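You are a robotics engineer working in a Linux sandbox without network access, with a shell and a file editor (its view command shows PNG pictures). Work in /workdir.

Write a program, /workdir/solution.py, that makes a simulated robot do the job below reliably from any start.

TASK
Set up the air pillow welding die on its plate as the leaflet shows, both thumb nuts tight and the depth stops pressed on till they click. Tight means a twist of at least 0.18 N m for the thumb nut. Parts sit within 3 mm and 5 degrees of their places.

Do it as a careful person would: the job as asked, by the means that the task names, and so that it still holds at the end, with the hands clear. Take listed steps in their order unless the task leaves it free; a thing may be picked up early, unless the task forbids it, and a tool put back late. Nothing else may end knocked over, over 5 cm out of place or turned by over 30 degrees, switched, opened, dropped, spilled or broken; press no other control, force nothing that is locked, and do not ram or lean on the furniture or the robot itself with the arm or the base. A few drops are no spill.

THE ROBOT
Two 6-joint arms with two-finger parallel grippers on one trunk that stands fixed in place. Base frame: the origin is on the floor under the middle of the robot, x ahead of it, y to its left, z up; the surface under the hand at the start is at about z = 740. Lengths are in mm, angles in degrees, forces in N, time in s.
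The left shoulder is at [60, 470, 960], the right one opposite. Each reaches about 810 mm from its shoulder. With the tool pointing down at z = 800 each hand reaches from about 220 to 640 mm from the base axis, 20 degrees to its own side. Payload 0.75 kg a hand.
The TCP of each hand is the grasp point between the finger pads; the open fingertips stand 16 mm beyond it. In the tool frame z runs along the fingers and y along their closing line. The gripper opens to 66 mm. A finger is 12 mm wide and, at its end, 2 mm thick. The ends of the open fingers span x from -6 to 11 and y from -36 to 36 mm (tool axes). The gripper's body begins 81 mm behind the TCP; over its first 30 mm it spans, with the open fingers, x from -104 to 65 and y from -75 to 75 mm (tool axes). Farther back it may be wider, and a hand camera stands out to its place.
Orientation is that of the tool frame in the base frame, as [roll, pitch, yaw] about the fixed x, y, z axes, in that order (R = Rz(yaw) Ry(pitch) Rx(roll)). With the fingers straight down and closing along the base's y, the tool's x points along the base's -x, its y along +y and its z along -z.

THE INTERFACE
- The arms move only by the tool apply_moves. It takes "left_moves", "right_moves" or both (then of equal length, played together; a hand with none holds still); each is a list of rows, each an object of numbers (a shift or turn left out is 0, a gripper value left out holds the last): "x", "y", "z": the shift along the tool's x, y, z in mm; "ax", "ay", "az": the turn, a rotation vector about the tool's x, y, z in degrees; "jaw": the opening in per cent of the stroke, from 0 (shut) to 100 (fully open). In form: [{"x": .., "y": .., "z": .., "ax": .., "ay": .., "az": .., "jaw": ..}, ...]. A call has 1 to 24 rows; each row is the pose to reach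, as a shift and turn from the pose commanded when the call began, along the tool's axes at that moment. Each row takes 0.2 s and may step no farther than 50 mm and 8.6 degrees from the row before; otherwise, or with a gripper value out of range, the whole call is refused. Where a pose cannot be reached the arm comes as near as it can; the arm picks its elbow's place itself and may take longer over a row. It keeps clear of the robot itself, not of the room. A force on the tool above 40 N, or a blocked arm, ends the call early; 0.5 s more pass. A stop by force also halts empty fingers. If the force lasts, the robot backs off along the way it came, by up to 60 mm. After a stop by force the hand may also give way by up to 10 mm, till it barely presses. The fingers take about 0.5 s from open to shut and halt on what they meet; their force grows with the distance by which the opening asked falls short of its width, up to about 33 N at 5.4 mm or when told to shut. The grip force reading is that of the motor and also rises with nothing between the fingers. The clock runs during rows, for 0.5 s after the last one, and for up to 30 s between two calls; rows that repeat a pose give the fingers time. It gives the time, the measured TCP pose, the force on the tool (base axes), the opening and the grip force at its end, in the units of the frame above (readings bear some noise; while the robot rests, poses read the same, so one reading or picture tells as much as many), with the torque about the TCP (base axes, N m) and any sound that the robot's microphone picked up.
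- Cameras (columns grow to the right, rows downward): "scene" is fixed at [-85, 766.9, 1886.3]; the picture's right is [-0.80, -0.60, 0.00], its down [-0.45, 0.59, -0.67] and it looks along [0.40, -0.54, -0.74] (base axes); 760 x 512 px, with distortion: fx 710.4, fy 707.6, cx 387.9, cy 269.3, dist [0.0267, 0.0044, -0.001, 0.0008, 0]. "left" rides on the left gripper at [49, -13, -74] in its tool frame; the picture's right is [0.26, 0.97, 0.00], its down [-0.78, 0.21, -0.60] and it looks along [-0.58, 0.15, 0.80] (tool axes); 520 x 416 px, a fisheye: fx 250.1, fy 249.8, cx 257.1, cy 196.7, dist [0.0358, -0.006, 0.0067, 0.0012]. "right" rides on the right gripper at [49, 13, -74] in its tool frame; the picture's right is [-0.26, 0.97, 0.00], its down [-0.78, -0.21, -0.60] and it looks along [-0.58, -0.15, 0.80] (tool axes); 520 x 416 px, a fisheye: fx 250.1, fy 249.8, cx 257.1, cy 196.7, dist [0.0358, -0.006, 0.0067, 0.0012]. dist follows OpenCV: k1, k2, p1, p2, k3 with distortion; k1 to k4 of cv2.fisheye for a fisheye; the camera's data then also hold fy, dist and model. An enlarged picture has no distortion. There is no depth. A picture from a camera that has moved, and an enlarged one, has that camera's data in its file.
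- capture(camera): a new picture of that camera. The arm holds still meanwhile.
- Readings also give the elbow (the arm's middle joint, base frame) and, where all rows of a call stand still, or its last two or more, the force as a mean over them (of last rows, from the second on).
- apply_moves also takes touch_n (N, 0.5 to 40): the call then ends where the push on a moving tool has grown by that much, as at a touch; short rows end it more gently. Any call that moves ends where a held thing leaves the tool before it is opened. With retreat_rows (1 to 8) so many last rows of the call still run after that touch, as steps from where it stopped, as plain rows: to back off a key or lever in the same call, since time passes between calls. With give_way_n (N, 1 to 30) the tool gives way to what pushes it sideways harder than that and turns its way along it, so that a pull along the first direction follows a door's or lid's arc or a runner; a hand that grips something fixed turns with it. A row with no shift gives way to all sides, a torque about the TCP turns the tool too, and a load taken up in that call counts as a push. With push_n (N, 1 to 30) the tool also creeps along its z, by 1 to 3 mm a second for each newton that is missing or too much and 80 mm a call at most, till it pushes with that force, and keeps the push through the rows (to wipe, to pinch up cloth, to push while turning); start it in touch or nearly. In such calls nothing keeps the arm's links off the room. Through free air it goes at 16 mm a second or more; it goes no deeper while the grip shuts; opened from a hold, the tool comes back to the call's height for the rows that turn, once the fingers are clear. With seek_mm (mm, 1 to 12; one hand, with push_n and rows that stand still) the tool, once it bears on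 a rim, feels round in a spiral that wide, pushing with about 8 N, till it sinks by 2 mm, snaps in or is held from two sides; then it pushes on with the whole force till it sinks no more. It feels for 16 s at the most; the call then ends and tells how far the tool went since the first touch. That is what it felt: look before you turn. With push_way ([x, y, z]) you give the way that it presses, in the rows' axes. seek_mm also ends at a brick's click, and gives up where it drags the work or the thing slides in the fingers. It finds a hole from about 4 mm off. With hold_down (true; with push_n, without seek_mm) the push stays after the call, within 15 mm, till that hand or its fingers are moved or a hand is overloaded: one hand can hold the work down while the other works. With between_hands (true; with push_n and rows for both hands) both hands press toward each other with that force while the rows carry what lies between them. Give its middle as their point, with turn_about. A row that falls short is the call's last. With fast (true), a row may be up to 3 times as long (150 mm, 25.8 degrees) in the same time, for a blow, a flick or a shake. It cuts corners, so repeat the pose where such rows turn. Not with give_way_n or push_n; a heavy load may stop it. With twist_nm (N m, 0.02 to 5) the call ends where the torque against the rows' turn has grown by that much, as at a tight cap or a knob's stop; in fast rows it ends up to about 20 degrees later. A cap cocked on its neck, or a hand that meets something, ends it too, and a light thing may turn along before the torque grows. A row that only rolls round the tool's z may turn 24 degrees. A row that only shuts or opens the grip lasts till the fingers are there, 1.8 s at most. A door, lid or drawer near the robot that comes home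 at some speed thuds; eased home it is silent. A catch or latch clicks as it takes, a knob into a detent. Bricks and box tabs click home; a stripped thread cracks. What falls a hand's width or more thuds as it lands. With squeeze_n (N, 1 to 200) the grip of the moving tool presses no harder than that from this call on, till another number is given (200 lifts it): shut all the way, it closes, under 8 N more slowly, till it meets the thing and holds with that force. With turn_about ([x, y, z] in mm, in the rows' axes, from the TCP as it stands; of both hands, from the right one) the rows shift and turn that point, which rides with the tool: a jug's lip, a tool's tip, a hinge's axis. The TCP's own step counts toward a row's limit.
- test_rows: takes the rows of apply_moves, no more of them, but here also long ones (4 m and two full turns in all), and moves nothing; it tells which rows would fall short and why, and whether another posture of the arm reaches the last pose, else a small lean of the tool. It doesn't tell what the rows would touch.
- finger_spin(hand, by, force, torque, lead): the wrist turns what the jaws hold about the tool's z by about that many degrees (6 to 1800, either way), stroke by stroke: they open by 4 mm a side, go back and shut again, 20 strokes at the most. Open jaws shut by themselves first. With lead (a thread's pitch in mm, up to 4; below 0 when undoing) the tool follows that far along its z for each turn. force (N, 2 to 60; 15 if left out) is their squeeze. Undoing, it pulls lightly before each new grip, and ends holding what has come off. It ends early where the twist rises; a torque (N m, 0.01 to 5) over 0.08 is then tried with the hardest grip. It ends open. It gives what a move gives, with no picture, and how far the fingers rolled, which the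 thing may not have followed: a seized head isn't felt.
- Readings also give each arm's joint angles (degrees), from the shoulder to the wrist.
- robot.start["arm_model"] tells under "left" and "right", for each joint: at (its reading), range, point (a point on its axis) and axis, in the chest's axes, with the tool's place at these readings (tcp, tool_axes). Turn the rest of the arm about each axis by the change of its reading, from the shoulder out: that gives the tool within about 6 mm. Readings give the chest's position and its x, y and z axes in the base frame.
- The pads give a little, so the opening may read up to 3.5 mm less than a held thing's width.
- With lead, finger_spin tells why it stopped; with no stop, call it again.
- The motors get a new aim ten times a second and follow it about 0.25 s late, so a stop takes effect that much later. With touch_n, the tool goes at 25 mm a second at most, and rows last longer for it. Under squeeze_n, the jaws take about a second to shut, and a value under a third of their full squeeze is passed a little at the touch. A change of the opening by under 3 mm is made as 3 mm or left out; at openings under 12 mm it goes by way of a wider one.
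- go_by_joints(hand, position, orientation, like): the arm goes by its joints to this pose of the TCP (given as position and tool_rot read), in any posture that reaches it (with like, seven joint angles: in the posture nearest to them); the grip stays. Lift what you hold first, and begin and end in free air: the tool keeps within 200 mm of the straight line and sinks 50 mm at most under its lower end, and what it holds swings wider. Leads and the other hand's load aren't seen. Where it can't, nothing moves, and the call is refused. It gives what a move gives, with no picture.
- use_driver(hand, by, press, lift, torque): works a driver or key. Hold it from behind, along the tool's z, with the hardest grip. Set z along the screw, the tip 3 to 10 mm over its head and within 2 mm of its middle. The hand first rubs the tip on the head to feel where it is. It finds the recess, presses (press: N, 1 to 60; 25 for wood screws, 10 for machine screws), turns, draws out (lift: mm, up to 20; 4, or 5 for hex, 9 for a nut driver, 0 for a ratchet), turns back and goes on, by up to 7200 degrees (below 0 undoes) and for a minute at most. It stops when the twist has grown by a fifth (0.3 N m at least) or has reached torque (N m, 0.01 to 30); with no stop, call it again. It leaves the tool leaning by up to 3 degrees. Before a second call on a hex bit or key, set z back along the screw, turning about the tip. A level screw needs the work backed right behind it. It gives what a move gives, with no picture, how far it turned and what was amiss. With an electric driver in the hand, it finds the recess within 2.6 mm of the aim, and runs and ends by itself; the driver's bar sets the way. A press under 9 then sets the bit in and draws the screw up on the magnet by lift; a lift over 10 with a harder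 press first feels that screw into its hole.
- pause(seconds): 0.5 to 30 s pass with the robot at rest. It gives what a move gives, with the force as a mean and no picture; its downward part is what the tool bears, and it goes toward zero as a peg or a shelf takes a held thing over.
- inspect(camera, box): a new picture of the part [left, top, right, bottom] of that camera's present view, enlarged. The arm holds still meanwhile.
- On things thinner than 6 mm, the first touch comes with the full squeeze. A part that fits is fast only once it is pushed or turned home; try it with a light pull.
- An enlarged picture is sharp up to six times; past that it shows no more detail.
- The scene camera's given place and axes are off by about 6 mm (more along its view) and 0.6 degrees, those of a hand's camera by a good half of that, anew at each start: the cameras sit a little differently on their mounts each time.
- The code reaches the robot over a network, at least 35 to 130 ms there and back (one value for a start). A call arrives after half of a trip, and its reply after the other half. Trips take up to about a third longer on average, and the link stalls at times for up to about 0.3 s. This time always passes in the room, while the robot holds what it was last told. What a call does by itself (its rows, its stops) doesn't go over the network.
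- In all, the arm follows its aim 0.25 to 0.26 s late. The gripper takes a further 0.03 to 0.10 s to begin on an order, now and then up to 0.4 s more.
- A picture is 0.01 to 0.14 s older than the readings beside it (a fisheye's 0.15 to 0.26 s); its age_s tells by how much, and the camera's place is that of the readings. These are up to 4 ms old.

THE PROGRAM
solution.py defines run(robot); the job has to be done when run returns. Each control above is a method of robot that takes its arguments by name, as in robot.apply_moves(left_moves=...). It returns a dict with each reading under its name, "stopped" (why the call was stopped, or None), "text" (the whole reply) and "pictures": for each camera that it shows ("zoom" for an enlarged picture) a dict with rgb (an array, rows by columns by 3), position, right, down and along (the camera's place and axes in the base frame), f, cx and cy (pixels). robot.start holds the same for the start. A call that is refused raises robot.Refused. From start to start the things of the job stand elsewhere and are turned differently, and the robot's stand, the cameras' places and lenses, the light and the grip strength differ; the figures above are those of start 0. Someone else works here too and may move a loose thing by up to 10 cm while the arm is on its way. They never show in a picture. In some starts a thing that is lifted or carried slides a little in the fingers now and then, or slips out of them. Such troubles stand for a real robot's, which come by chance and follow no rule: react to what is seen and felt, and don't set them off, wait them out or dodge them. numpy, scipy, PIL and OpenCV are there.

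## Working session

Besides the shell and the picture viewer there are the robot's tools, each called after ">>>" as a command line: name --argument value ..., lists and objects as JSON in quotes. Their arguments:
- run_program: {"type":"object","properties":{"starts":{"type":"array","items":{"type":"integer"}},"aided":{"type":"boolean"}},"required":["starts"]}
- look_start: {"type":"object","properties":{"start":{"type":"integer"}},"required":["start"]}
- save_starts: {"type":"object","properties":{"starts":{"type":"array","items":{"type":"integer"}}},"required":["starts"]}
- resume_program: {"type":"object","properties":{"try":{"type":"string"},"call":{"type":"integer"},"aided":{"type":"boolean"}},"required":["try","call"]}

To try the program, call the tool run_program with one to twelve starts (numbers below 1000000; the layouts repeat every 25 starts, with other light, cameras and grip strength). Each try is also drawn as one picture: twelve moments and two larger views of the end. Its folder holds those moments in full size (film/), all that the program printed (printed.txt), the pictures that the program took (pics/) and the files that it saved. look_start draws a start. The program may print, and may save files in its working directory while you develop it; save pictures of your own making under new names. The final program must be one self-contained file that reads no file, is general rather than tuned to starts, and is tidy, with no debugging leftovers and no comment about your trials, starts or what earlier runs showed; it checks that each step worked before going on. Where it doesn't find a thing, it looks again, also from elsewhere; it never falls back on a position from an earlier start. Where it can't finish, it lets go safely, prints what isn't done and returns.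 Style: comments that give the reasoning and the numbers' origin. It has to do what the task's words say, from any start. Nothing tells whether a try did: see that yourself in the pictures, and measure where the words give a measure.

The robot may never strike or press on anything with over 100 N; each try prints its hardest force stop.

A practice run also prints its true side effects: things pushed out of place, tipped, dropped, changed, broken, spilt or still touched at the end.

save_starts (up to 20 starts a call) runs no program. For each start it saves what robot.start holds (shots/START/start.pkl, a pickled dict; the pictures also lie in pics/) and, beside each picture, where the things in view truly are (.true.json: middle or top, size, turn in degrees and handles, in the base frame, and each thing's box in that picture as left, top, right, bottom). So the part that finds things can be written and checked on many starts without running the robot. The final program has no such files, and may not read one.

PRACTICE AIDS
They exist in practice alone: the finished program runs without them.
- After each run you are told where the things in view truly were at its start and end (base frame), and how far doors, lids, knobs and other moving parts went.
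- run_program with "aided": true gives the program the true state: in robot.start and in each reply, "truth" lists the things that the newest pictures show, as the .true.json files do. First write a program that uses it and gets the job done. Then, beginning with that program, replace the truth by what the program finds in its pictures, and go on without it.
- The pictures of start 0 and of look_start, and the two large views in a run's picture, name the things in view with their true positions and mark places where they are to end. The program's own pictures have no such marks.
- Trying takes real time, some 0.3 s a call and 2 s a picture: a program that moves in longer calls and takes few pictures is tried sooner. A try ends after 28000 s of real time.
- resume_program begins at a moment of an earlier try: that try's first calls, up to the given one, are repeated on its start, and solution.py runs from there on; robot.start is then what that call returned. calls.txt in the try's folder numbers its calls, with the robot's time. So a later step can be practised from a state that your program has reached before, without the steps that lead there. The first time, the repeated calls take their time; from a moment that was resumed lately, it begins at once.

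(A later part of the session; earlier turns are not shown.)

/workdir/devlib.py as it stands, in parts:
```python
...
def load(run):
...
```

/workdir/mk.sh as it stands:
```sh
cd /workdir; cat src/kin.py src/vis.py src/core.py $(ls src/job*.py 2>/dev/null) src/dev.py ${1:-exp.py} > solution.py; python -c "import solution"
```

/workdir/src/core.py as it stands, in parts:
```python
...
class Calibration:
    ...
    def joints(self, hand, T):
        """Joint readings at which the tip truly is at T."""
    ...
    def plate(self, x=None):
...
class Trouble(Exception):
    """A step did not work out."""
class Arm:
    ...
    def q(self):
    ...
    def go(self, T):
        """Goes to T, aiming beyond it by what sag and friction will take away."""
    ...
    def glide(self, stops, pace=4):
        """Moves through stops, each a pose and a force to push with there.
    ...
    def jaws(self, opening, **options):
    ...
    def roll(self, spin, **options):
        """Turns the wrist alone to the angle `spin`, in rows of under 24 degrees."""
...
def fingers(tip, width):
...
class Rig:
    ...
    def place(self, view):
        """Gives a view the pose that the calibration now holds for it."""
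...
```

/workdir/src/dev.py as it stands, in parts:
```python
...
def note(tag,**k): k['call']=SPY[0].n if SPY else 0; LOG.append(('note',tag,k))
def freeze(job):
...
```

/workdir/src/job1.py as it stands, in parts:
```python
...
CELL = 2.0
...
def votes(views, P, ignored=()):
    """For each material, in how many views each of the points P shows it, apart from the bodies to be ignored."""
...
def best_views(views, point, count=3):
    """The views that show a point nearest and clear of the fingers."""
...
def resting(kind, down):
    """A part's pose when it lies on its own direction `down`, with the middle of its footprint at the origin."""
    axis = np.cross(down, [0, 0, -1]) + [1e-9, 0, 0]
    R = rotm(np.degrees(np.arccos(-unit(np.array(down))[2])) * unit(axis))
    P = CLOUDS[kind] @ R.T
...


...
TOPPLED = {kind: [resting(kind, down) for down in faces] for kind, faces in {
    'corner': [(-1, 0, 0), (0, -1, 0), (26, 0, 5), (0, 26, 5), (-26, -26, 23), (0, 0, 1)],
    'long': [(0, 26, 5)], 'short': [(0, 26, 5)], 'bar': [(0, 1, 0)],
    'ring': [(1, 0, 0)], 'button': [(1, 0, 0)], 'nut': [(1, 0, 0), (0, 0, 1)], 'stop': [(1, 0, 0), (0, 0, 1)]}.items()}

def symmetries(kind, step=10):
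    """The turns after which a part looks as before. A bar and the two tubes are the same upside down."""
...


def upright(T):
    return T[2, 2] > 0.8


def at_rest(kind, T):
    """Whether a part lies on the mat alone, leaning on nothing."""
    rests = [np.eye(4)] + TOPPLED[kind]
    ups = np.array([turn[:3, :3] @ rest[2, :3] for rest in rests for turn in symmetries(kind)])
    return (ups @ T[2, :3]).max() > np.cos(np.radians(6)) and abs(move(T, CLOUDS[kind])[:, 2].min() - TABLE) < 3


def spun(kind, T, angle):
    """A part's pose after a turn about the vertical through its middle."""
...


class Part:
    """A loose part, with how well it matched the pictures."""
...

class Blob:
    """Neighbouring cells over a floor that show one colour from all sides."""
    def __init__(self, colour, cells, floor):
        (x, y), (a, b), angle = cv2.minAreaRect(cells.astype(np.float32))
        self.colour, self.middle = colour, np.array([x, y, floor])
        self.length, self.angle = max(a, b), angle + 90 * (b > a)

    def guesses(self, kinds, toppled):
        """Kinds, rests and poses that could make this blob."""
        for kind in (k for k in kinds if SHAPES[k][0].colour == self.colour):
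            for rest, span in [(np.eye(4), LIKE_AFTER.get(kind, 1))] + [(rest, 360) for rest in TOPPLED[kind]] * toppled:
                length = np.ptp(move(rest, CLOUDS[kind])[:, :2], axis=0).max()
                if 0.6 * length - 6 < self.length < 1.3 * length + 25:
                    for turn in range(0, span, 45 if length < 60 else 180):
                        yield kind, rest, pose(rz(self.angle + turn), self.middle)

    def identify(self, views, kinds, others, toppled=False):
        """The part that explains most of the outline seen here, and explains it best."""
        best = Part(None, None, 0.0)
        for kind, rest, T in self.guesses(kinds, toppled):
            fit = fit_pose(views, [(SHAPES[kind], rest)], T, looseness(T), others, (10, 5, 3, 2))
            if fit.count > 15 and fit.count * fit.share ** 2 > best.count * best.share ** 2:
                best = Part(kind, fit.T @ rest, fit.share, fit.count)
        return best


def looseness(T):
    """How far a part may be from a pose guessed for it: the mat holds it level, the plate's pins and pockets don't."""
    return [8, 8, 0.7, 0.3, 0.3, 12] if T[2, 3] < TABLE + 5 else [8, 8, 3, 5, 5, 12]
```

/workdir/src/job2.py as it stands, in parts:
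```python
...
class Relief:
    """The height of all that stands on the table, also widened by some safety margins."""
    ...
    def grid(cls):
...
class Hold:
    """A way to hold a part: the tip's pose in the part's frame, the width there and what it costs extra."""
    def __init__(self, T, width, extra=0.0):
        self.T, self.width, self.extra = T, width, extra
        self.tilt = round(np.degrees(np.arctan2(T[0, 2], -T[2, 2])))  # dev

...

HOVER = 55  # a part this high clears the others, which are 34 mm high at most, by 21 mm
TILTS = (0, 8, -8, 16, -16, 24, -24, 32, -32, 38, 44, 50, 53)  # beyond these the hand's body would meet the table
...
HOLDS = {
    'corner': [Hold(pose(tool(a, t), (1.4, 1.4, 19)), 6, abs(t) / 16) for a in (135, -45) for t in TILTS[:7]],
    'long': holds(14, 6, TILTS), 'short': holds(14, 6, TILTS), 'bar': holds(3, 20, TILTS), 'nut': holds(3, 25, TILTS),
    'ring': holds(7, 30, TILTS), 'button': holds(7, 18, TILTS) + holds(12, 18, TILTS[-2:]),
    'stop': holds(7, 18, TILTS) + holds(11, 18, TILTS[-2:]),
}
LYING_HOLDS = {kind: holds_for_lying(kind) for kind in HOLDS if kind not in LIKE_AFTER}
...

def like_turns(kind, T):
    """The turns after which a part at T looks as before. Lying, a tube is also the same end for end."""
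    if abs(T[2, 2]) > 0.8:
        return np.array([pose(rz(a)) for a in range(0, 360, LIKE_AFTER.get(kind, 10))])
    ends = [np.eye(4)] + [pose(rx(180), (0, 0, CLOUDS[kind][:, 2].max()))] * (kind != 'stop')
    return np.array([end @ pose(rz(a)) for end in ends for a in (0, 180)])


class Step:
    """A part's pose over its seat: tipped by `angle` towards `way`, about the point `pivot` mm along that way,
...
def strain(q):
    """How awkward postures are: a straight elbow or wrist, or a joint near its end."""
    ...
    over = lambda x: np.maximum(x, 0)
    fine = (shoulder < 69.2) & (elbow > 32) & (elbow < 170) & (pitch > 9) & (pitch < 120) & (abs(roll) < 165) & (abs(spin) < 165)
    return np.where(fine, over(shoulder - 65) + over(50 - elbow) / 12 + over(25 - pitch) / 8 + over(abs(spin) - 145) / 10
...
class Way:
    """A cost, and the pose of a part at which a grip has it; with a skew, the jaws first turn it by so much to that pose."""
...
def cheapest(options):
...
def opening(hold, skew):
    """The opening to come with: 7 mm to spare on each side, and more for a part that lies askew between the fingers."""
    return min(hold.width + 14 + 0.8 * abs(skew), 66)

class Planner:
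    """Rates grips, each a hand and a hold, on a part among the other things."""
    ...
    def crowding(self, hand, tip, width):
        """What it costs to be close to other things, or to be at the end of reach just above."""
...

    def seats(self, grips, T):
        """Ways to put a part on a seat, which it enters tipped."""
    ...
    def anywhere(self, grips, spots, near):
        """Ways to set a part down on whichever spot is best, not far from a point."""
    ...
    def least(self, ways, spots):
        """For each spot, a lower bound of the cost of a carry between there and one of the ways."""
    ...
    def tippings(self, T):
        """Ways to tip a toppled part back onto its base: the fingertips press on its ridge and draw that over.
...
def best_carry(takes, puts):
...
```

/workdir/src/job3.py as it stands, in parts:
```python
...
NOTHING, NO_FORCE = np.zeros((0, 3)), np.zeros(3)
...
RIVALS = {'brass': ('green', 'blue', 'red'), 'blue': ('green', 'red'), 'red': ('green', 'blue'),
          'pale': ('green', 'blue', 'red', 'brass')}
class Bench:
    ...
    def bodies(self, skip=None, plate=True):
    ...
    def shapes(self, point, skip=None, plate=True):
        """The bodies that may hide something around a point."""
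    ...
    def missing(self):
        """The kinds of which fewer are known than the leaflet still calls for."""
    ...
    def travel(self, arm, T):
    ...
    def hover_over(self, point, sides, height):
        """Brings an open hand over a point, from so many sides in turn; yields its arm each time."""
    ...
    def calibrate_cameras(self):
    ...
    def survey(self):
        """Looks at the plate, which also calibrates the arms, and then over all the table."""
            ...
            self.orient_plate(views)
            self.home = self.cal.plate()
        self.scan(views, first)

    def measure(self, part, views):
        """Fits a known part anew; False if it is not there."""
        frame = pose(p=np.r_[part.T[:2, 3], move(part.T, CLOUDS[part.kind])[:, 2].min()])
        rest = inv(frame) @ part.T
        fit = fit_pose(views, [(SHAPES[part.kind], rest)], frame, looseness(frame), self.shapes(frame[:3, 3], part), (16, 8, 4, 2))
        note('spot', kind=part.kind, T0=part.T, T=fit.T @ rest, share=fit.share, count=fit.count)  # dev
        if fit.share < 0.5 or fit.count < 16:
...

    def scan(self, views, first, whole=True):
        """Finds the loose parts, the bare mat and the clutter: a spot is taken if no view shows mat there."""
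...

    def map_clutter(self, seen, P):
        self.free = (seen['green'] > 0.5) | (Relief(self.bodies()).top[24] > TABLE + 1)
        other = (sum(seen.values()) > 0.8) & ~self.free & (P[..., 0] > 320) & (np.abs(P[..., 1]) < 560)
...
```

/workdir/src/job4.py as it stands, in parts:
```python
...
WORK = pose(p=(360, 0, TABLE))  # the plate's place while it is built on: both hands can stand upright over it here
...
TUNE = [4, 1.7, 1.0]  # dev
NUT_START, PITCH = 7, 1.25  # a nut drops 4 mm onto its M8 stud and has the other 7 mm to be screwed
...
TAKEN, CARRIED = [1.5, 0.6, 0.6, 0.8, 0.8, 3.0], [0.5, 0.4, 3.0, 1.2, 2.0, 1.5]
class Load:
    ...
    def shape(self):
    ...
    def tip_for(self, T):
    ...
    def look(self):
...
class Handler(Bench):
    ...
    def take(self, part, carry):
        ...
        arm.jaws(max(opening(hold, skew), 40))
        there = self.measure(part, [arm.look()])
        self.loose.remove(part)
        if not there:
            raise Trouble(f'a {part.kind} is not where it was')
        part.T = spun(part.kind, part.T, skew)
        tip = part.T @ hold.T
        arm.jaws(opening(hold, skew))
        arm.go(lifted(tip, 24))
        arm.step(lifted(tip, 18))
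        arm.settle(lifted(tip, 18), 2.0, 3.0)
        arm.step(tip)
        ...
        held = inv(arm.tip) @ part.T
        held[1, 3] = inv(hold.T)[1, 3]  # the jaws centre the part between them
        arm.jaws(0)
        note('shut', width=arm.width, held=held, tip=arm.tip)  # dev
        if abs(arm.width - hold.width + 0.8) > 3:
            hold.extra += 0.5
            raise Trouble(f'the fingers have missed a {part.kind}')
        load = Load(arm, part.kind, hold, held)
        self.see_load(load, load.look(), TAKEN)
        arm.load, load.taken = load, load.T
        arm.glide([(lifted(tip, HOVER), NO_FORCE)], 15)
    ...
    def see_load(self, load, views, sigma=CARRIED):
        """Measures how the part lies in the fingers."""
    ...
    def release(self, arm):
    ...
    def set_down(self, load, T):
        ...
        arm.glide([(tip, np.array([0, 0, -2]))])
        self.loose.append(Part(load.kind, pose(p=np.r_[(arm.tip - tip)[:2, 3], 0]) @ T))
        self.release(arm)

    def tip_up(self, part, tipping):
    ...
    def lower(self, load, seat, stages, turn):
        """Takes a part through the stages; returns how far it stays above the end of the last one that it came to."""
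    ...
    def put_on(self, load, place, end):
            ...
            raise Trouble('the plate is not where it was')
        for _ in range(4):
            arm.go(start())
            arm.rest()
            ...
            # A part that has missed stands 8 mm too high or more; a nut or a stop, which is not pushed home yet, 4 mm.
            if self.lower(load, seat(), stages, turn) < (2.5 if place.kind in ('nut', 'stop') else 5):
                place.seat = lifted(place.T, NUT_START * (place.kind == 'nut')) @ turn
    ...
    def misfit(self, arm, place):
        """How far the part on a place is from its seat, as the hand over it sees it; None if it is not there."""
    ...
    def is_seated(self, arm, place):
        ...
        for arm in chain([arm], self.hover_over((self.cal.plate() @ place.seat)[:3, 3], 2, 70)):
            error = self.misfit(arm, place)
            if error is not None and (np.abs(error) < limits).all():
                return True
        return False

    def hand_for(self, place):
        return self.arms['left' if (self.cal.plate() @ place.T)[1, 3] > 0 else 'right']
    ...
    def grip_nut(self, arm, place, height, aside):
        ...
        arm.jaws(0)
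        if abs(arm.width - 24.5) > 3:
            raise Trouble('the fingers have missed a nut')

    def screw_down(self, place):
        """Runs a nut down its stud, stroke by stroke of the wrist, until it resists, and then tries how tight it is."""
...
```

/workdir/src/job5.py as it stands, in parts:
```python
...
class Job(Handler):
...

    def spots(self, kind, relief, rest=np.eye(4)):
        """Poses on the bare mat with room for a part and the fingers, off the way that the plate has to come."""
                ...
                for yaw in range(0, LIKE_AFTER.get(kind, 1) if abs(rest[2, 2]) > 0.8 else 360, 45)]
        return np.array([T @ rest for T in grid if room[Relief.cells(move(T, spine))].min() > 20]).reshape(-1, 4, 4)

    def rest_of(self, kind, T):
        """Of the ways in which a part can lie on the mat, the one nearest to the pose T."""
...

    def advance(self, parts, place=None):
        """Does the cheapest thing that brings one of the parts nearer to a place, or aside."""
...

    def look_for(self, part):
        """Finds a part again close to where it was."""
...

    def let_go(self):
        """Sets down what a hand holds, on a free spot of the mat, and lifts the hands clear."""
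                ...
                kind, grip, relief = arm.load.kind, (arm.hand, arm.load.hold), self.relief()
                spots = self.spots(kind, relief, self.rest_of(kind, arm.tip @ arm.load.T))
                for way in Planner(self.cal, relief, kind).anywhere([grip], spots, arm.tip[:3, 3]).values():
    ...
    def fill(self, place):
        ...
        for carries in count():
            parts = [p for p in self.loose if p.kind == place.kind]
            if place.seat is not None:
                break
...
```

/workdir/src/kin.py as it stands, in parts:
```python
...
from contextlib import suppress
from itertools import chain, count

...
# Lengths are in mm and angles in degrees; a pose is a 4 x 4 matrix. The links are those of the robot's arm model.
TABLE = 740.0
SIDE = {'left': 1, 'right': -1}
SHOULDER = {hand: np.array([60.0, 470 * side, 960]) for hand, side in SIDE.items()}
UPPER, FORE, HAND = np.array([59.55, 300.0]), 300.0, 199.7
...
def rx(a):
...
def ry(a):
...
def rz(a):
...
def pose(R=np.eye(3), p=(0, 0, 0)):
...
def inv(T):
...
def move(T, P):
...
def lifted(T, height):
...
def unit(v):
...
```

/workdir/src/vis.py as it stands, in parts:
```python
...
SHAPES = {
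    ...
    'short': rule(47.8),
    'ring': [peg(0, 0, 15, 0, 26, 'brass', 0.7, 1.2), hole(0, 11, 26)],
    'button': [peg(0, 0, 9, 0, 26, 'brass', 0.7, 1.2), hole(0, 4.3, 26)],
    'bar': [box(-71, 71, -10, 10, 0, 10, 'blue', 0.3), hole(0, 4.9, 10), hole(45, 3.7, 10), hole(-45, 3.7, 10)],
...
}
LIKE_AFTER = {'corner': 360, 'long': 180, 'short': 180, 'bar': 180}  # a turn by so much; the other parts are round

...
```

```bash
cd /workdir && cat > ed.py <<'E'
def sub(f,a,b,n=1):
    s=open('/workdir/src/'+f).read(); assert s.count(a)>=1,(f,a); assert n==0 or s.count(a)==n,(f,a,s.count(a)); open('/workdir/src/'+f,'w').write(s.replace(a,b))
def cut(f,a,b,new=''):
    s=open('/workdir/src/'+f).read(); i=s.index(a); j=s.index(b,i) if b else len(s); open('/workdir/src/'+f,'w').write(s[:i]+new+s[j:])
E
python - <<'E'
exec(open('/workdir/ed.py').read())
cut('job1.py','def symmetries','def upright')
cut('job1.py','def at_rest','def spun','''def at_rest(kind, T):
    """Whether a part lies on the mat and leans on nothing: then its middle is as low as in one of its rests."""
    z = move(T, CLOUDS[kind])[:, 2] - TABLE
    return abs(z.min()) < 4 and any(abs(z.mean() - z.min() - move(rest, CLOUDS[kind])[:, 2].mean()) < 2
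                                    for rest in [np.eye(4)] + TOPPLED[kind])


''')
sub('vis.py',"hole(0, 11, 26)]","hole(0, 11, 26), hole(0, 11, 0.08)]")
sub('vis.py',"hole(0, 4.3, 26)]","hole(0, 4.3, 26), hole(0, 4.3, 0.08)]")
sub('vis.py',"LIKE_AFTER = {","COLOUR = {kind: pieces[0].colour for kind, pieces in SHAPES.items()}\nLIKE_AFTER = {")
sub('kin.py',"from itertools import chain, count","from itertools import chain, count, product")
sub('kin.py',"TABLE = 740.0\n","TABLE = 740.0\nCHANCE = np.random.default_rng(0)\n")
cut('job1.py','class Blob',None,'''class Blob:
    """Neighbouring cells over a floor that show one colour from all sides."""
    def __init__(self, colour, cells, floor):
        (x, y), (a, b), angle = cv2.minAreaRect(cells.astype(np.float32))
        self.colour, self.middle, self.size = colour, np.array([x, y, floor]), len(cells)
        self.length, self.angle = max(a, b), angle + 90 * (b > a)

    def may_be(self, kind):
        return COLOUR[kind] == self.colour and self.length < 1.3 * np.ptp(CLOUDS[kind], axis=0).max() + 25

    def rests(self, kind, rests):
        """Guesses at a part that lies on the blob's floor in one of its rests."""
        for rest in rests:
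            length = np.ptp(move(rest, CLOUDS[kind])[:, :2], axis=0).max()
            span = LIKE_AFTER.get(kind, 1) if abs(rest[2, 2]) > 0.8 else 360
            for turn in range(0, span * (self.length > 0.6 * length - 6), 45 if length < 60 else 180):
                T = pose(rz(self.angle + turn), self.middle)
                yield kind, rest, T, looseness(T)

    def tumbles(self, kind, views, others, relief):
        """Guesses at a part that lies anyhow: poses in which it fills the space that shows its colour in all views.

        They climb there by random steps, each from a random start.
        """
        centre = CLOUDS[kind].mean(0)
        points = CHANCE.choice(CLOUDS[kind], 100) - centre
        radius = np.linalg.norm(points, axis=1).max()
        corner, side = np.r_[self.middle[:2] - 1.5 * radius - 20, TABLE - 2], int(1.5 * radius + 20)
        P = corner + CELL * np.moveaxis(np.indices((side, side, 45)), 0, -1)
        flat = P.reshape(side, -1, 3)
        seen = votes(views, flat, [body for body in others if body[0][0].colour == self.colour != 'pale'])
        worth = (2 * seen[self.colour] - sum(seen.values())).reshape(P.shape[:3])
        worth[P[..., 2] < relief.top[2][relief.cells(P.reshape(-1, 3))].reshape(worth.shape) - 4] = -len(views)

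        def rate(R, p):
            voxels = np.rint((points @ R.transpose(0, 2, 1) + p[:, None] - corner) / CELL).astype(int)
            return worth[tuple(np.clip(voxels, 0, np.array(worth.shape) - 1).T)].mean(0)

        if radius > 40:  # a long part runs along the blob
            R = Rot.from_euler('ZYX', CHANCE.uniform(-1, 1, (300, 3)) * [8, 25, 180] + [self.angle, 0, 0], degrees=True)
        else:
            R = Rot.random(300, CHANCE)
        R, p = R.as_matrix(), self.middle + [0, 0, 10] + CHANCE.normal(0, 5, (300, 3))
        rating = rate(R, p)
        for step in np.geomspace(7, 0.7, 150):
            turn = CHANCE.normal(0, step, (300, 3)) / [min(radius, 20), radius, radius]
            R1, p1 = R @ Rot.from_rotvec(turn).as_matrix(), p + CHANCE.normal(0, step / 2, (300, 3))
            better = rate(R1, p1) > rating
            R[better], p[better] = R1[better], p1[better]
            rating[better] = rate(R[better], p[better])
        chosen, axes = [], slice(0 if kind == 'corner' else 2, 3)
        for i in np.argsort(-rating)[:np.count_nonzero(rating > 0.3)]:
            if len(chosen) < 10 and all(np.abs(R[i][:, axes] - R[j][:, axes]).max() > 0.35 for j in chosen):
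                chosen.append(i)
                yield kind, pose(p=-centre), pose(R[i], p[i]), [5, 5, 5, 12, 12, 12]


def identify(views, guesses, others):
    """Of the guesses, the part that explains most of the outline seen, and explains it best."""
    best = Part(None, None, 0.0)
    for kind, rest, T, sigma in guesses:
        fit = fit_pose(views, [(SHAPES[kind], rest)], T, sigma, others, (10, 5, 3, 2))
        if fit.count > 15 and fit.count * fit.share ** 2 > best.count * best.share ** 2:
            best = Part(kind, fit.T @ rest, fit.share, fit.count)
    return best


def looseness(T):
    """How far a part may be from a pose guessed for it: the mat holds it level, the plate's pins and pockets don't."""
    return [8, 8, 0.7, 0.3, 0.3, 12] if T[2, 3] < TABLE + 5 else [8, 8, 3, 5, 5, 12]
''')
cut('job3.py','    def scan(self','    def map_clutter','''    def floor(self):
        """Points all over the mat and the plate, and which of them are on the plate's rim with the label."""
        P = np.dstack([Relief.grid(), np.full(Relief.SIZE, TABLE)])
        x, y, _ = np.moveaxis(move(inv(self.cal.plate()), P), -1, 0)
        on_plate = (abs(x) < 104) & (abs(y) < 176)
        P[on_plate, 2] += 18
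        return P, on_plate & (x < -78) & (abs(y) < 95)

    def blobs(self, views, colour, height=4):
        """Patches at a height over the floor that show a colour from all sides and belong to no known part."""
        P, label = self.floor()
        known = [(kind, T) for kind, T in self.bodies(plate=False)]
        seen = votes(views, P + [0, 0, height], [(SHAPES[kind], T) for kind, T in known if COLOUR[kind] == colour])
        against = sum(seen[rival] for rival in RIVALS[colour]) + seen['pale'] * (P[..., 2] > TABLE)
        within = (P[..., 0] > 200) & (abs(P[..., 1]) < 660) & (np.min([np.linalg.norm(P - s, axis=-1) for s in SHOULDER.values()], axis=0) < 840)
        mask = (seen[colour] > 1.2) & (against < 0.25 * seen[colour]) & within & (Relief(known).top[6] < P[..., 2] + height - 3)
        mask &= ~(label & (colour == 'brass') & (height < 10))  # the yellow label looks like brass
        mask = cv2.morphologyEx(mask.astype(np.uint8), cv2.MORPH_CLOSE, np.ones((3, 3)))
        number, patches = cv2.connectedComponents(cv2.morphologyEx(mask, cv2.MORPH_OPEN, np.ones((3, 3))))
        cells = sorted((P[patches == i] for i in range(1, number)), key=len, reverse=True)
        return [Blob(colour, c[:, :2], np.median(c[:, 2])) for c in cells if 15 < len(c) < 2500]

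    def find_standing(self, views):
        """Finds the parts that stand on the mat, as they all do at first."""
        for blob in [blob for colour in RIVALS for blob in self.blobs(views, colour)]:
            guesses = [guess for kind in HOLDS if blob.may_be(kind) for guess in blob.rests(kind, [np.eye(4)])]
            part = identify(best_views(views, blob.middle), guesses, self.shapes(blob.middle))
            note('blob', colour=blob.colour, at=blob.middle, n=blob.size, found=(part.kind, part.share, part.count))  # dev
            self.loose += [part] * (part.share > 0.55)

    def find_missing(self, views):
        """Looks closely at whatever may be a missing part: on the floor first, then higher, where it lies on other things."""
        for colour, height in product(RIVALS, (4, 16, 28)):
            wanted = lambda: [kind for kind in self.missing() if COLOUR[kind] == colour]
            for blob in self.blobs(views, colour, height)[:6] if wanted() else []:
                kinds, others = [kind for kind in wanted() if blob.may_be(kind)], self.shapes(blob.middle)
                if not kinds:
                    continue
                close = [arm.look() for arm in self.hover_over(blob.middle, 3, 70 + height)]
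                close += best_views(views, blob.middle, 4 - len(close))
                part = identify(close, [guess for kind in kinds for guess in blob.rests(kind, [np.eye(4)] + TOPPLED[kind])], others)
                rested = (part.kind, part.share, part.count)  # dev
                if part.share < 0.85:
                    other = identify(close, [guess for kind in kinds for guess in blob.tumbles(kind, close, others, Relief(self.bodies()))], others)
                    part = other if other.count * other.share ** 2 > 1.25 * part.count * part.share ** 2 else part
                note('close', colour=colour, height=height, at=blob.middle, n=blob.size, rested=rested, found=(part.kind, part.share, part.count), T=part.T, blob=dict(vars(blob)), views=[v.q for v in close], state=freeze(self))  # dev
                self.loose += [part] * (part.share > 0.45)

''')
sub('job3.py',"        known = [(kind, T) for kind, T in self.bodies(plate=False)]\n","        known = self.bodies(plate=False)\n")
sub('job3.py','''    def map_clutter(self, seen, P):
''','''    def map_clutter(self, views):
        """Maps the bare mat and the things that are no parts: a spot is taken if no view shows mat there."""
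        P = self.floor()[0] + [0, 0, 4]
        seen = votes(views, P)
''')
sub('job3.py','''            self.home = self.cal.plate()
        self.scan(views, first)
''','''            self.home = self.cal.plate()
            self.find_standing(views)
        else:
            self.loose = [part for part in self.loose if self.measure(part, best_views(views, part.T[:3, 3]))]
        self.map_clutter(views)
        if self.missing():
            self.find_missing(views)
            self.map_clutter(views)
''')
# --- holds
sub('job2.py','''    def __init__(self, T, width, extra=0.0):
        self.T, self.width, self.extra = T, width, extra
''','''    def __init__(self, T, width, extra=0.0, spare=14, rough=False):
        self.T, self.width, self.extra, self.spare, self.rough = T, width, extra, spare, rough
''')
sub('job2.py','''    """A way to hold a part: the tip's pose in the part's frame, the width there and what it costs extra."""''',
'''    """A way to hold a part: the tip's pose in the part's frame, the width there, what it costs extra, and by how
    much wider the fingers come. A rough hold is only good for bringing the part to a free spot of the mat."""''')
sub('job2.py','''HOVER = 55 ''','''def rough_holds(kind, T):
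    """Holds from above on a part that lies anyhow: across where it is narrowest, near its middle and far down if may be."""
    P = move(T, CLOUDS[kind])
    widths = np.array([np.ptp(P @ rz(a)[:, 1]) for a in range(0, 180, 5)])
    narrow = 5 * np.flatnonzero((widths < 50) & (widths < np.minimum(np.roll(widths, 1), np.roll(widths, -1)) + 0.15))
    for azimuth in narrow[::len(narrow) // 19 + 1]:
        frame = pose(rz(azimuth), P.mean(0))
        Q, back = move(inv(frame), P), inv(T) @ frame
        for share in (0, 0.15, -0.15, 0.3, -0.3):
            x = share * np.ptp(Q[:, 0])
            slab = Q[abs(Q[:, 0] - x) < 5]
            for i, z in enumerate(np.arange(slab[:, 2].min() + 3, slab[:, 2].max() - 3.5, 4.5)):
                y = slab[slab[:, 2] > z, 1]
                for turn, tilt, spare in product((0, 180), (0, 20, -20, 40, 50, 53), (14, 7)):
                    # A little chance keeps a hold that has failed from being tried over and over.
                    extra = 0.7 * i + abs(share) * 6 + abs(x) * MASS[kind] / 5 + abs(tilt) / 25 + 14 / spare + CHANCE.random()
                    tip = pose(tool(turn, tilt), (x, (y.min() + y.max()) / 2, z + abs(tilt) / 15))
                    yield Hold(back @ tip, np.ptp(y), extra, spare, True)


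MASS = {'corner': 0.13, 'long': 0.5, 'short': 0.23, 'ring': 0.07, 'button': 0.04, 'bar': 0.08, 'nut': 0.01, 'stop': 0.01}  # kg
HOVER = 55 ''')
cut('job4.py','MASS = ','TUNE')
cut('job2.py','def like_turns','class Step','''def like_turns(kind, T):
    """The turns after which a part at T looks as before. Lying, the two tubes are also the same end for end."""
    if kind in LIKE_AFTER or abs(T[2, 2]) > 0.8:
        return np.array([pose(rz(a)) for a in range(0, 360, LIKE_AFTER.get(kind, 10))])
    ends = [np.eye(4)] + [pose(rx(180), (0, 0, 26))] * (kind in ('ring', 'button'))
    return np.array([end @ pose(rz(a)) for end in ends for a in (0, 180)])


''')
sub('job2.py','''    """The opening to come with: 7 mm to spare on each side, and more for a part that lies askew between the fingers."""
    return min(hold.width + 14 + 0.8 * abs(skew), 66)''','''    """The opening to come with; it is wider for a part that lies askew between the fingers."""
    return min(hold.width + hold.spare + 0.8 * abs(skew), 66)''')
sub('job2.py','''    def seats(self, grips, T):''','''    def rough_takes(self, T):
        """Some of the best ways to take a part anyhow."""
        holds, ways = list(rough_holds(self.kind, T)), {}
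        tips = T @ np.array([hold.T for hold in holds]).reshape(-1, 4, 4)
        efforts = [(effort + hold.extra, hand, hold) for hand in SIDE
                   for effort, hold in zip(strain(self.cal.joints(hand, tips)), holds) if effort < np.inf]
        for effort, hand, hold in sorted(efforts, key=lambda entry: entry[0]):
            cost = effort + self.crowding(hand, T @ hold.T, opening(hold, 0)) if len(ways) < 20 else np.inf
            if cost < np.inf:
                ways[hand, hold] = Way(cost, T)
        return ways

    def seats(self, grips, T):''')
sub('job2.py','(pitch > 9)','(pitch > 7)')
# --- take
sub('job4.py','''        if not there:
            raise Trouble(f'a {part.kind} is not where it was')
        part.T = spun(part.kind, part.T, skew)
        tip = part.T @ hold.T
''','''        if not there and not hold.rough:
            raise Trouble(f'a {part.kind} is not where it was')
        part.T = spun(part.kind, part.T, skew)
        tip = part.T @ hold.T
''')
sub('job4.py','''        there = self.measure(part, [arm.look()])
        self.loose.remove(part)
        if not there and''','''        planned, there = carry.take.T @ hold.T, self.measure(part, [arm.look()])
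        self.loose.remove(part)
        if not there and''')
sub('job4.py','''        tip = part.T @ hold.T
        arm.jaws(opening(hold, skew))
''','''        tip = part.T @ hold.T
        if hold.rough:  # one picture tells little about how a part leans
            tip[:3, :3] = planned[:3, :3]
        arm.jaws(opening(hold, skew))
''')
sub('job4.py','''        held[1, 3] = inv(hold.T)[1, 3]  # the jaws centre the part between them
''','''        held[1, 3] -= (inv(arm.tip) @ tip)[1, 3]  # the jaws centre the part between them
''')
sub('job4.py','''        if abs(arm.width - hold.width + 0.8) > 3:
''','''        if arm.width < 2.5 or abs(arm.width - hold.width + 0.8) > 3 and not hold.rough:
''')
sub('job4.py','''        self.see_load(load, load.look(), TAKEN)
''','''        if not hold.rough:
            self.see_load(load, load.look(), TAKEN)
''')
sub('job4.py','''        self.loose.append(Part(load.kind, pose(p=np.r_[(arm.tip - tip)[:2, 3], 0]) @ T))
        self.release(arm)
''','''        part = Part(load.kind, pose(p=np.r_[(arm.tip - tip)[:2, 3], 0]) @ T)
        self.release(arm)
        if load.hold.rough:
            self.look_for(part)
        else:
            self.loose.append(part)

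    def look_for(self, part):
        """Finds a part again close to where it was."""
        self.find_missing([arm.look() for arm in self.hover_over(move(part.T, CLOUDS[part.kind].mean(0)), 3, 110)])
''')
cut('job5.py','    def look_for','    def let_go')
cut('job5.py','    def rest_of','    def advance','''    def rest_of(self, kind, T, hold=None):
        """How to put down a part that is at T: the nearest way in which it can lie, or from a rough hold just as it is."""
        if hold and hold.rough:
            return resting(kind, -T[2, :3])
        return min([np.eye(4)] + TOPPLED[kind] * (kind not in LIKE_AFTER), key=lambda rest: abs(rest[2, 2] - T[2, 2]))

    def plan(self, part, place):
        """The next thing to do with a part that is to go to a place or, with no place, aside."""
        kind, best = part.kind, Way()
        planner = Planner(self.cal, self.relief(part), kind)
        if at_rest(kind, part.T) and (upright(part.T) or kind not in LIKE_AFTER):
            best = self.plan_carries(planner, part, place)
        elif at_rest(kind, part.T):
            ways, side, height = planner.tippings(part.T)
            best = best_carry(ways, dict.fromkeys(ways, Way(30)))
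            best.side, best.height = side, height
        if best.cost == np.inf:  # it leans on something, is hemmed in or lies very far out
            takes = planner.rough_takes(part.T)
            spots = self.spots(kind, planner.relief, resting(kind, -part.T[2, :3]), 45)
            best = best_carry(takes, planner.anywhere(takes, spots, part.T[:3, 3]))
            best.cost, best.seats = best.cost + 60, False
        return best

    def plan_carries(self, planner, part, place):
        """The first carry on the cheapest way, rated by the cost of all the way.

        A round part that has toppled is turned up by a quarter turn in each carry.
        """
        kind, relief, standing = part.kind, planner.relief, upright(part.T)
        grips = [(hand, hold) for hand in SIDE for hold in (HOLDS if standing else LYING_HOLDS)[kind]]
        takes = planner.takes(grips, part.T)
        if standing and place:
            puts = planner.seats(grips, self.cal.plate() @ place.T)
        else:
            rest = TOPPLED[kind][0] if part.T[2, 2] < -0.8 else np.eye(4)
            puts = planner.anywhere(grips, self.spots(kind, relief, rest), part.T[:3, 3])
        best = best_carry(takes, puts)
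        best.seats = bool(standing and place)
        spots = self.spots(kind, relief, self.rest_of(kind, part.T)) if best.cost > 3.5 and takes and puts else []
        if len(spots):
            detour = 2 + np.linalg.norm(spots[:, :3, 3] - part.T[:3, 3], axis=1) / 1000
            bounds = detour + planner.least(takes, spots) + planner.least(puts, spots)
            for i in np.argsort(bounds)[:40]:
                if bounds[i] >= best.cost:
                    break
                first = best_carry(takes, planner.at(takes, spots[i]))
                first.cost += detour[i] + best_carry(planner.at(puts, spots[i]), puts).cost
                first.seats = False
                best = cheapest([best, first])
        best.cost += 30 * (not standing)
        return best

''')
sub('job5.py',"def spots(self, kind, relief, rest=np.eye(4)):","def spots(self, kind, relief, rest, margin=20):")
sub('job5.py',"        return np.array([T @ rest for T in grid if room[Relief.cells(move(T, spine))].min() > 20]).reshape(-1, 4, 4)",
"""        room = np.array([room[Relief.cells(move(T, spine))].min() for T in grid])
        return (np.array(grid) @ rest)[room > max(min(margin, room.max() - 10), 20)]""")
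sub('job5.py',"self.rest_of(kind, arm.tip @ arm.load.T))","self.rest_of(kind, arm.tip @ arm.load.T, arm.load.hold))")
sub('job5.py',"""            parts = [p for p in self.loose if p.kind == place.kind]
""","""            # What has fallen onto the plate or onto other parts is in the way, and is cleared first.
            parts = [p for p in self.loose if not at_rest(p.kind, p.T)] or [p for p in self.loose if p.kind == place.kind]
""")
sub('job5.py',"tries=6","tries=10")
E
grep -n "resting(" src/*.py; sh mk.sh
```

```text
src/job1.py:43:def resting(kind, down):
src/job1.py:52:TOPPLED = {kind: [resting(kind, down) for down in faces] for kind, faces in {
src/job5.py:34:            return resting(kind, -T[2, :3])
src/job5.py:49:            spots = self.spots(kind, planner.relief, resting(kind, -part.T[2, :3]), 45)
```

```bash
cd /workdir && python - <<'E'
exec(open('/workdir/ed.py').read())
sub('job1.py',"np.degrees(np.arccos(-unit(np.array(down))[2]))","np.degrees(np.arctan2(np.hypot(*down[:2]), -down[2]))")
sub('job4.py','''        for _ in range(4):
            arm.go(start())''','''        for aside in (0, 0, 1.5, -1.5):  # along the tool's x, where the camera tells least about the part in the fingers
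            arm.go(start())''')
sub('job4.py',"if self.lower(load, seat(), stages, turn) <","aim = pose(p=aside * unit(np.r_[arm.tip[:2, 0], 0])) @ seat()\n            if self.lower(load, aim, stages, turn) <")
sub('job4.py','''        error = self.misfit(arm, place)
        if error is None:
            place.seat = None
            raise Trouble('a nut is no longer on its stud')
        height = np.clip(place.seat[2, 3] - place.T[2, 3] + error[2], 0, NUT_START)
''','''        error = self.misfit(arm, place)
        height = np.clip(place.seat[2, 3] - place.T[2, 3] + (0 if error is None else error[2]), 0, NUT_START)
''')
sub('job4.py','''        if abs(arm.width - 24.5) > 3:
            raise Trouble('the fingers have missed a nut')''','''        if abs(arm.width - 24.5) > 3:
            if arm.width < 12:  # the bare stud is 8 mm thick
                place.seat = None
            raise Trouble('the fingers have missed a nut')''')
E
cat > expA.py <<'E'
def exp(robot):
    job=Job(robot); job.calibrate_cameras(); job.survey(); job.lane=lambda m: np.zeros(Relief.SIZE,bool)
    job.lane=None; del job.lane; job.home=WORK; Job.at_work=lambda s:True
    seed=int(abs(robot.start['left_position'][0])*10)+int(abs(robot.start['right_position'][1])*10); rng=np.random.default_rng(seed)
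    for kind in ['short','corner','long',['nut','stop','ring'][seed%3],'corner']:
        try:
            parts=[p for p in job.loose if p.kind==kind and upright(p.T)]
            part=min(parts,key=lambda p:p.T[0,3]); rel=job.relief(part); pl=Planner(job.cal,rel,kind)
            grips=[(h,hold) for h in SIDE for hold in HOLDS[kind]]; sp=job.spots(kind,rel,np.eye(4),45); sp=sp[sp[:,0,3]>320]
            c=best_carry(pl.takes(grips,part.T),pl.anywhere(grips,sp[rng.permutation(len(sp))[:6]],part.T[:3,3]))
            load=job.take(part,c); arm=load.arm
            tip=lifted(load.tip_for(c.end),22); job.travel(arm,lifted(tip,35))
            s=rng.choice([-1,1])
            for s in (s,-s):
                T=tip@pose(rx(38*s)@ry(rng.uniform(-30,30)*(kind=='corner')))
                if strain(job.cal.joints(arm.hand,T))<np.inf: break
            arm.glide([(T,NO_FORCE)],20); arm.load=None; arm.jaws(50); arm.go(lifted(tip,50))
            job.look_for(Part(kind,c.end)); out=[]
            for i in range(5):
                if kind in job.missing(): out.append('lost'); job.survey()
                bad=[p for p in job.loose if not(upright(p.T) and at_rest(p.kind,p.T))]
                if not bad: out.append('UP' if kind not in job.missing() else 'LOST'); break
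                p=bad[0]; out.append(f'{p.T[:2,3].round()} up{p.T[2,:3].round(1)} s{p.share:.2f}')
                if i==4: job.loose.remove(p); job.places.remove([q for q in job.places if q.kind==p.kind][0]); break
                TUNE[:]=[(4,1.7,1.0),(6,2.5,1.0),(4,1.7,1.5),(2,1.0,1.3)][(seed+i)%4]; out.append(str((seed+i)%4))
                try: job.advance([p])
                except Trouble as t: out.append(str(t)); job.let_go(); job.survey()
            print(kind,*out)
        except Trouble as t: print(kind,'T',t); job.let_go(); job.survey()
E
sh mk.sh expA.py; python t32.py 032_start0 2>&1 | tail -5; cat t32.py | head -30
```

```text
blob pale [ 789.58 -144.06  740.  ] 1740 (None, 0.0, 0)
blob pale [ 860.52 -429.34  740.  ] 237 (None, 0.0, 0)
blob pale [ 684. -374.  740.] 89 ('stop', 1.0, 43)
blob pale [561. 391. 740.] 72 ('stop', 1.0, 41)
blob pale [ 805. -171.  740.] 35 (None, 0.0, 0)
# replays the first survey of a logged run through the new code (no robot)
exec(open('devlib.py').read())
L=load(sys.argv[1]); 
calls=[(n,k,r) for n,k,r in L if n not in('note','refused','start')]
class R:
    start=L[0][2]; Refused=KeyError; i=0
    def __getattr__(s,n):
        def f(**k):
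            while calls[R.i][0]!=n and n=='apply_moves' and False: R.i+=1
            if calls[R.i][0]!=n: 
                return dict(R.last)
            r=dict(calls[R.i][2]); R.i+=1
            if 'pictures' in r: r['pictures']={c:dict(p,rgb=cv2.imdecode(p['png'],1)) for c,p in r['pictures'].items()}
            if 'left_position' in r: R.last=r
            return r
        return f
time.sleep=lambda s:None
j=Job(R()); t=time.time(); j.calibrate_cameras(); j.survey(); print(time.time()-t, j.missing(), twist(j.home))
for n,k,r in LOG:
    if k in('blob','close'): print(k,r['colour'],r['at'],r.get('n'),r['found'])
```

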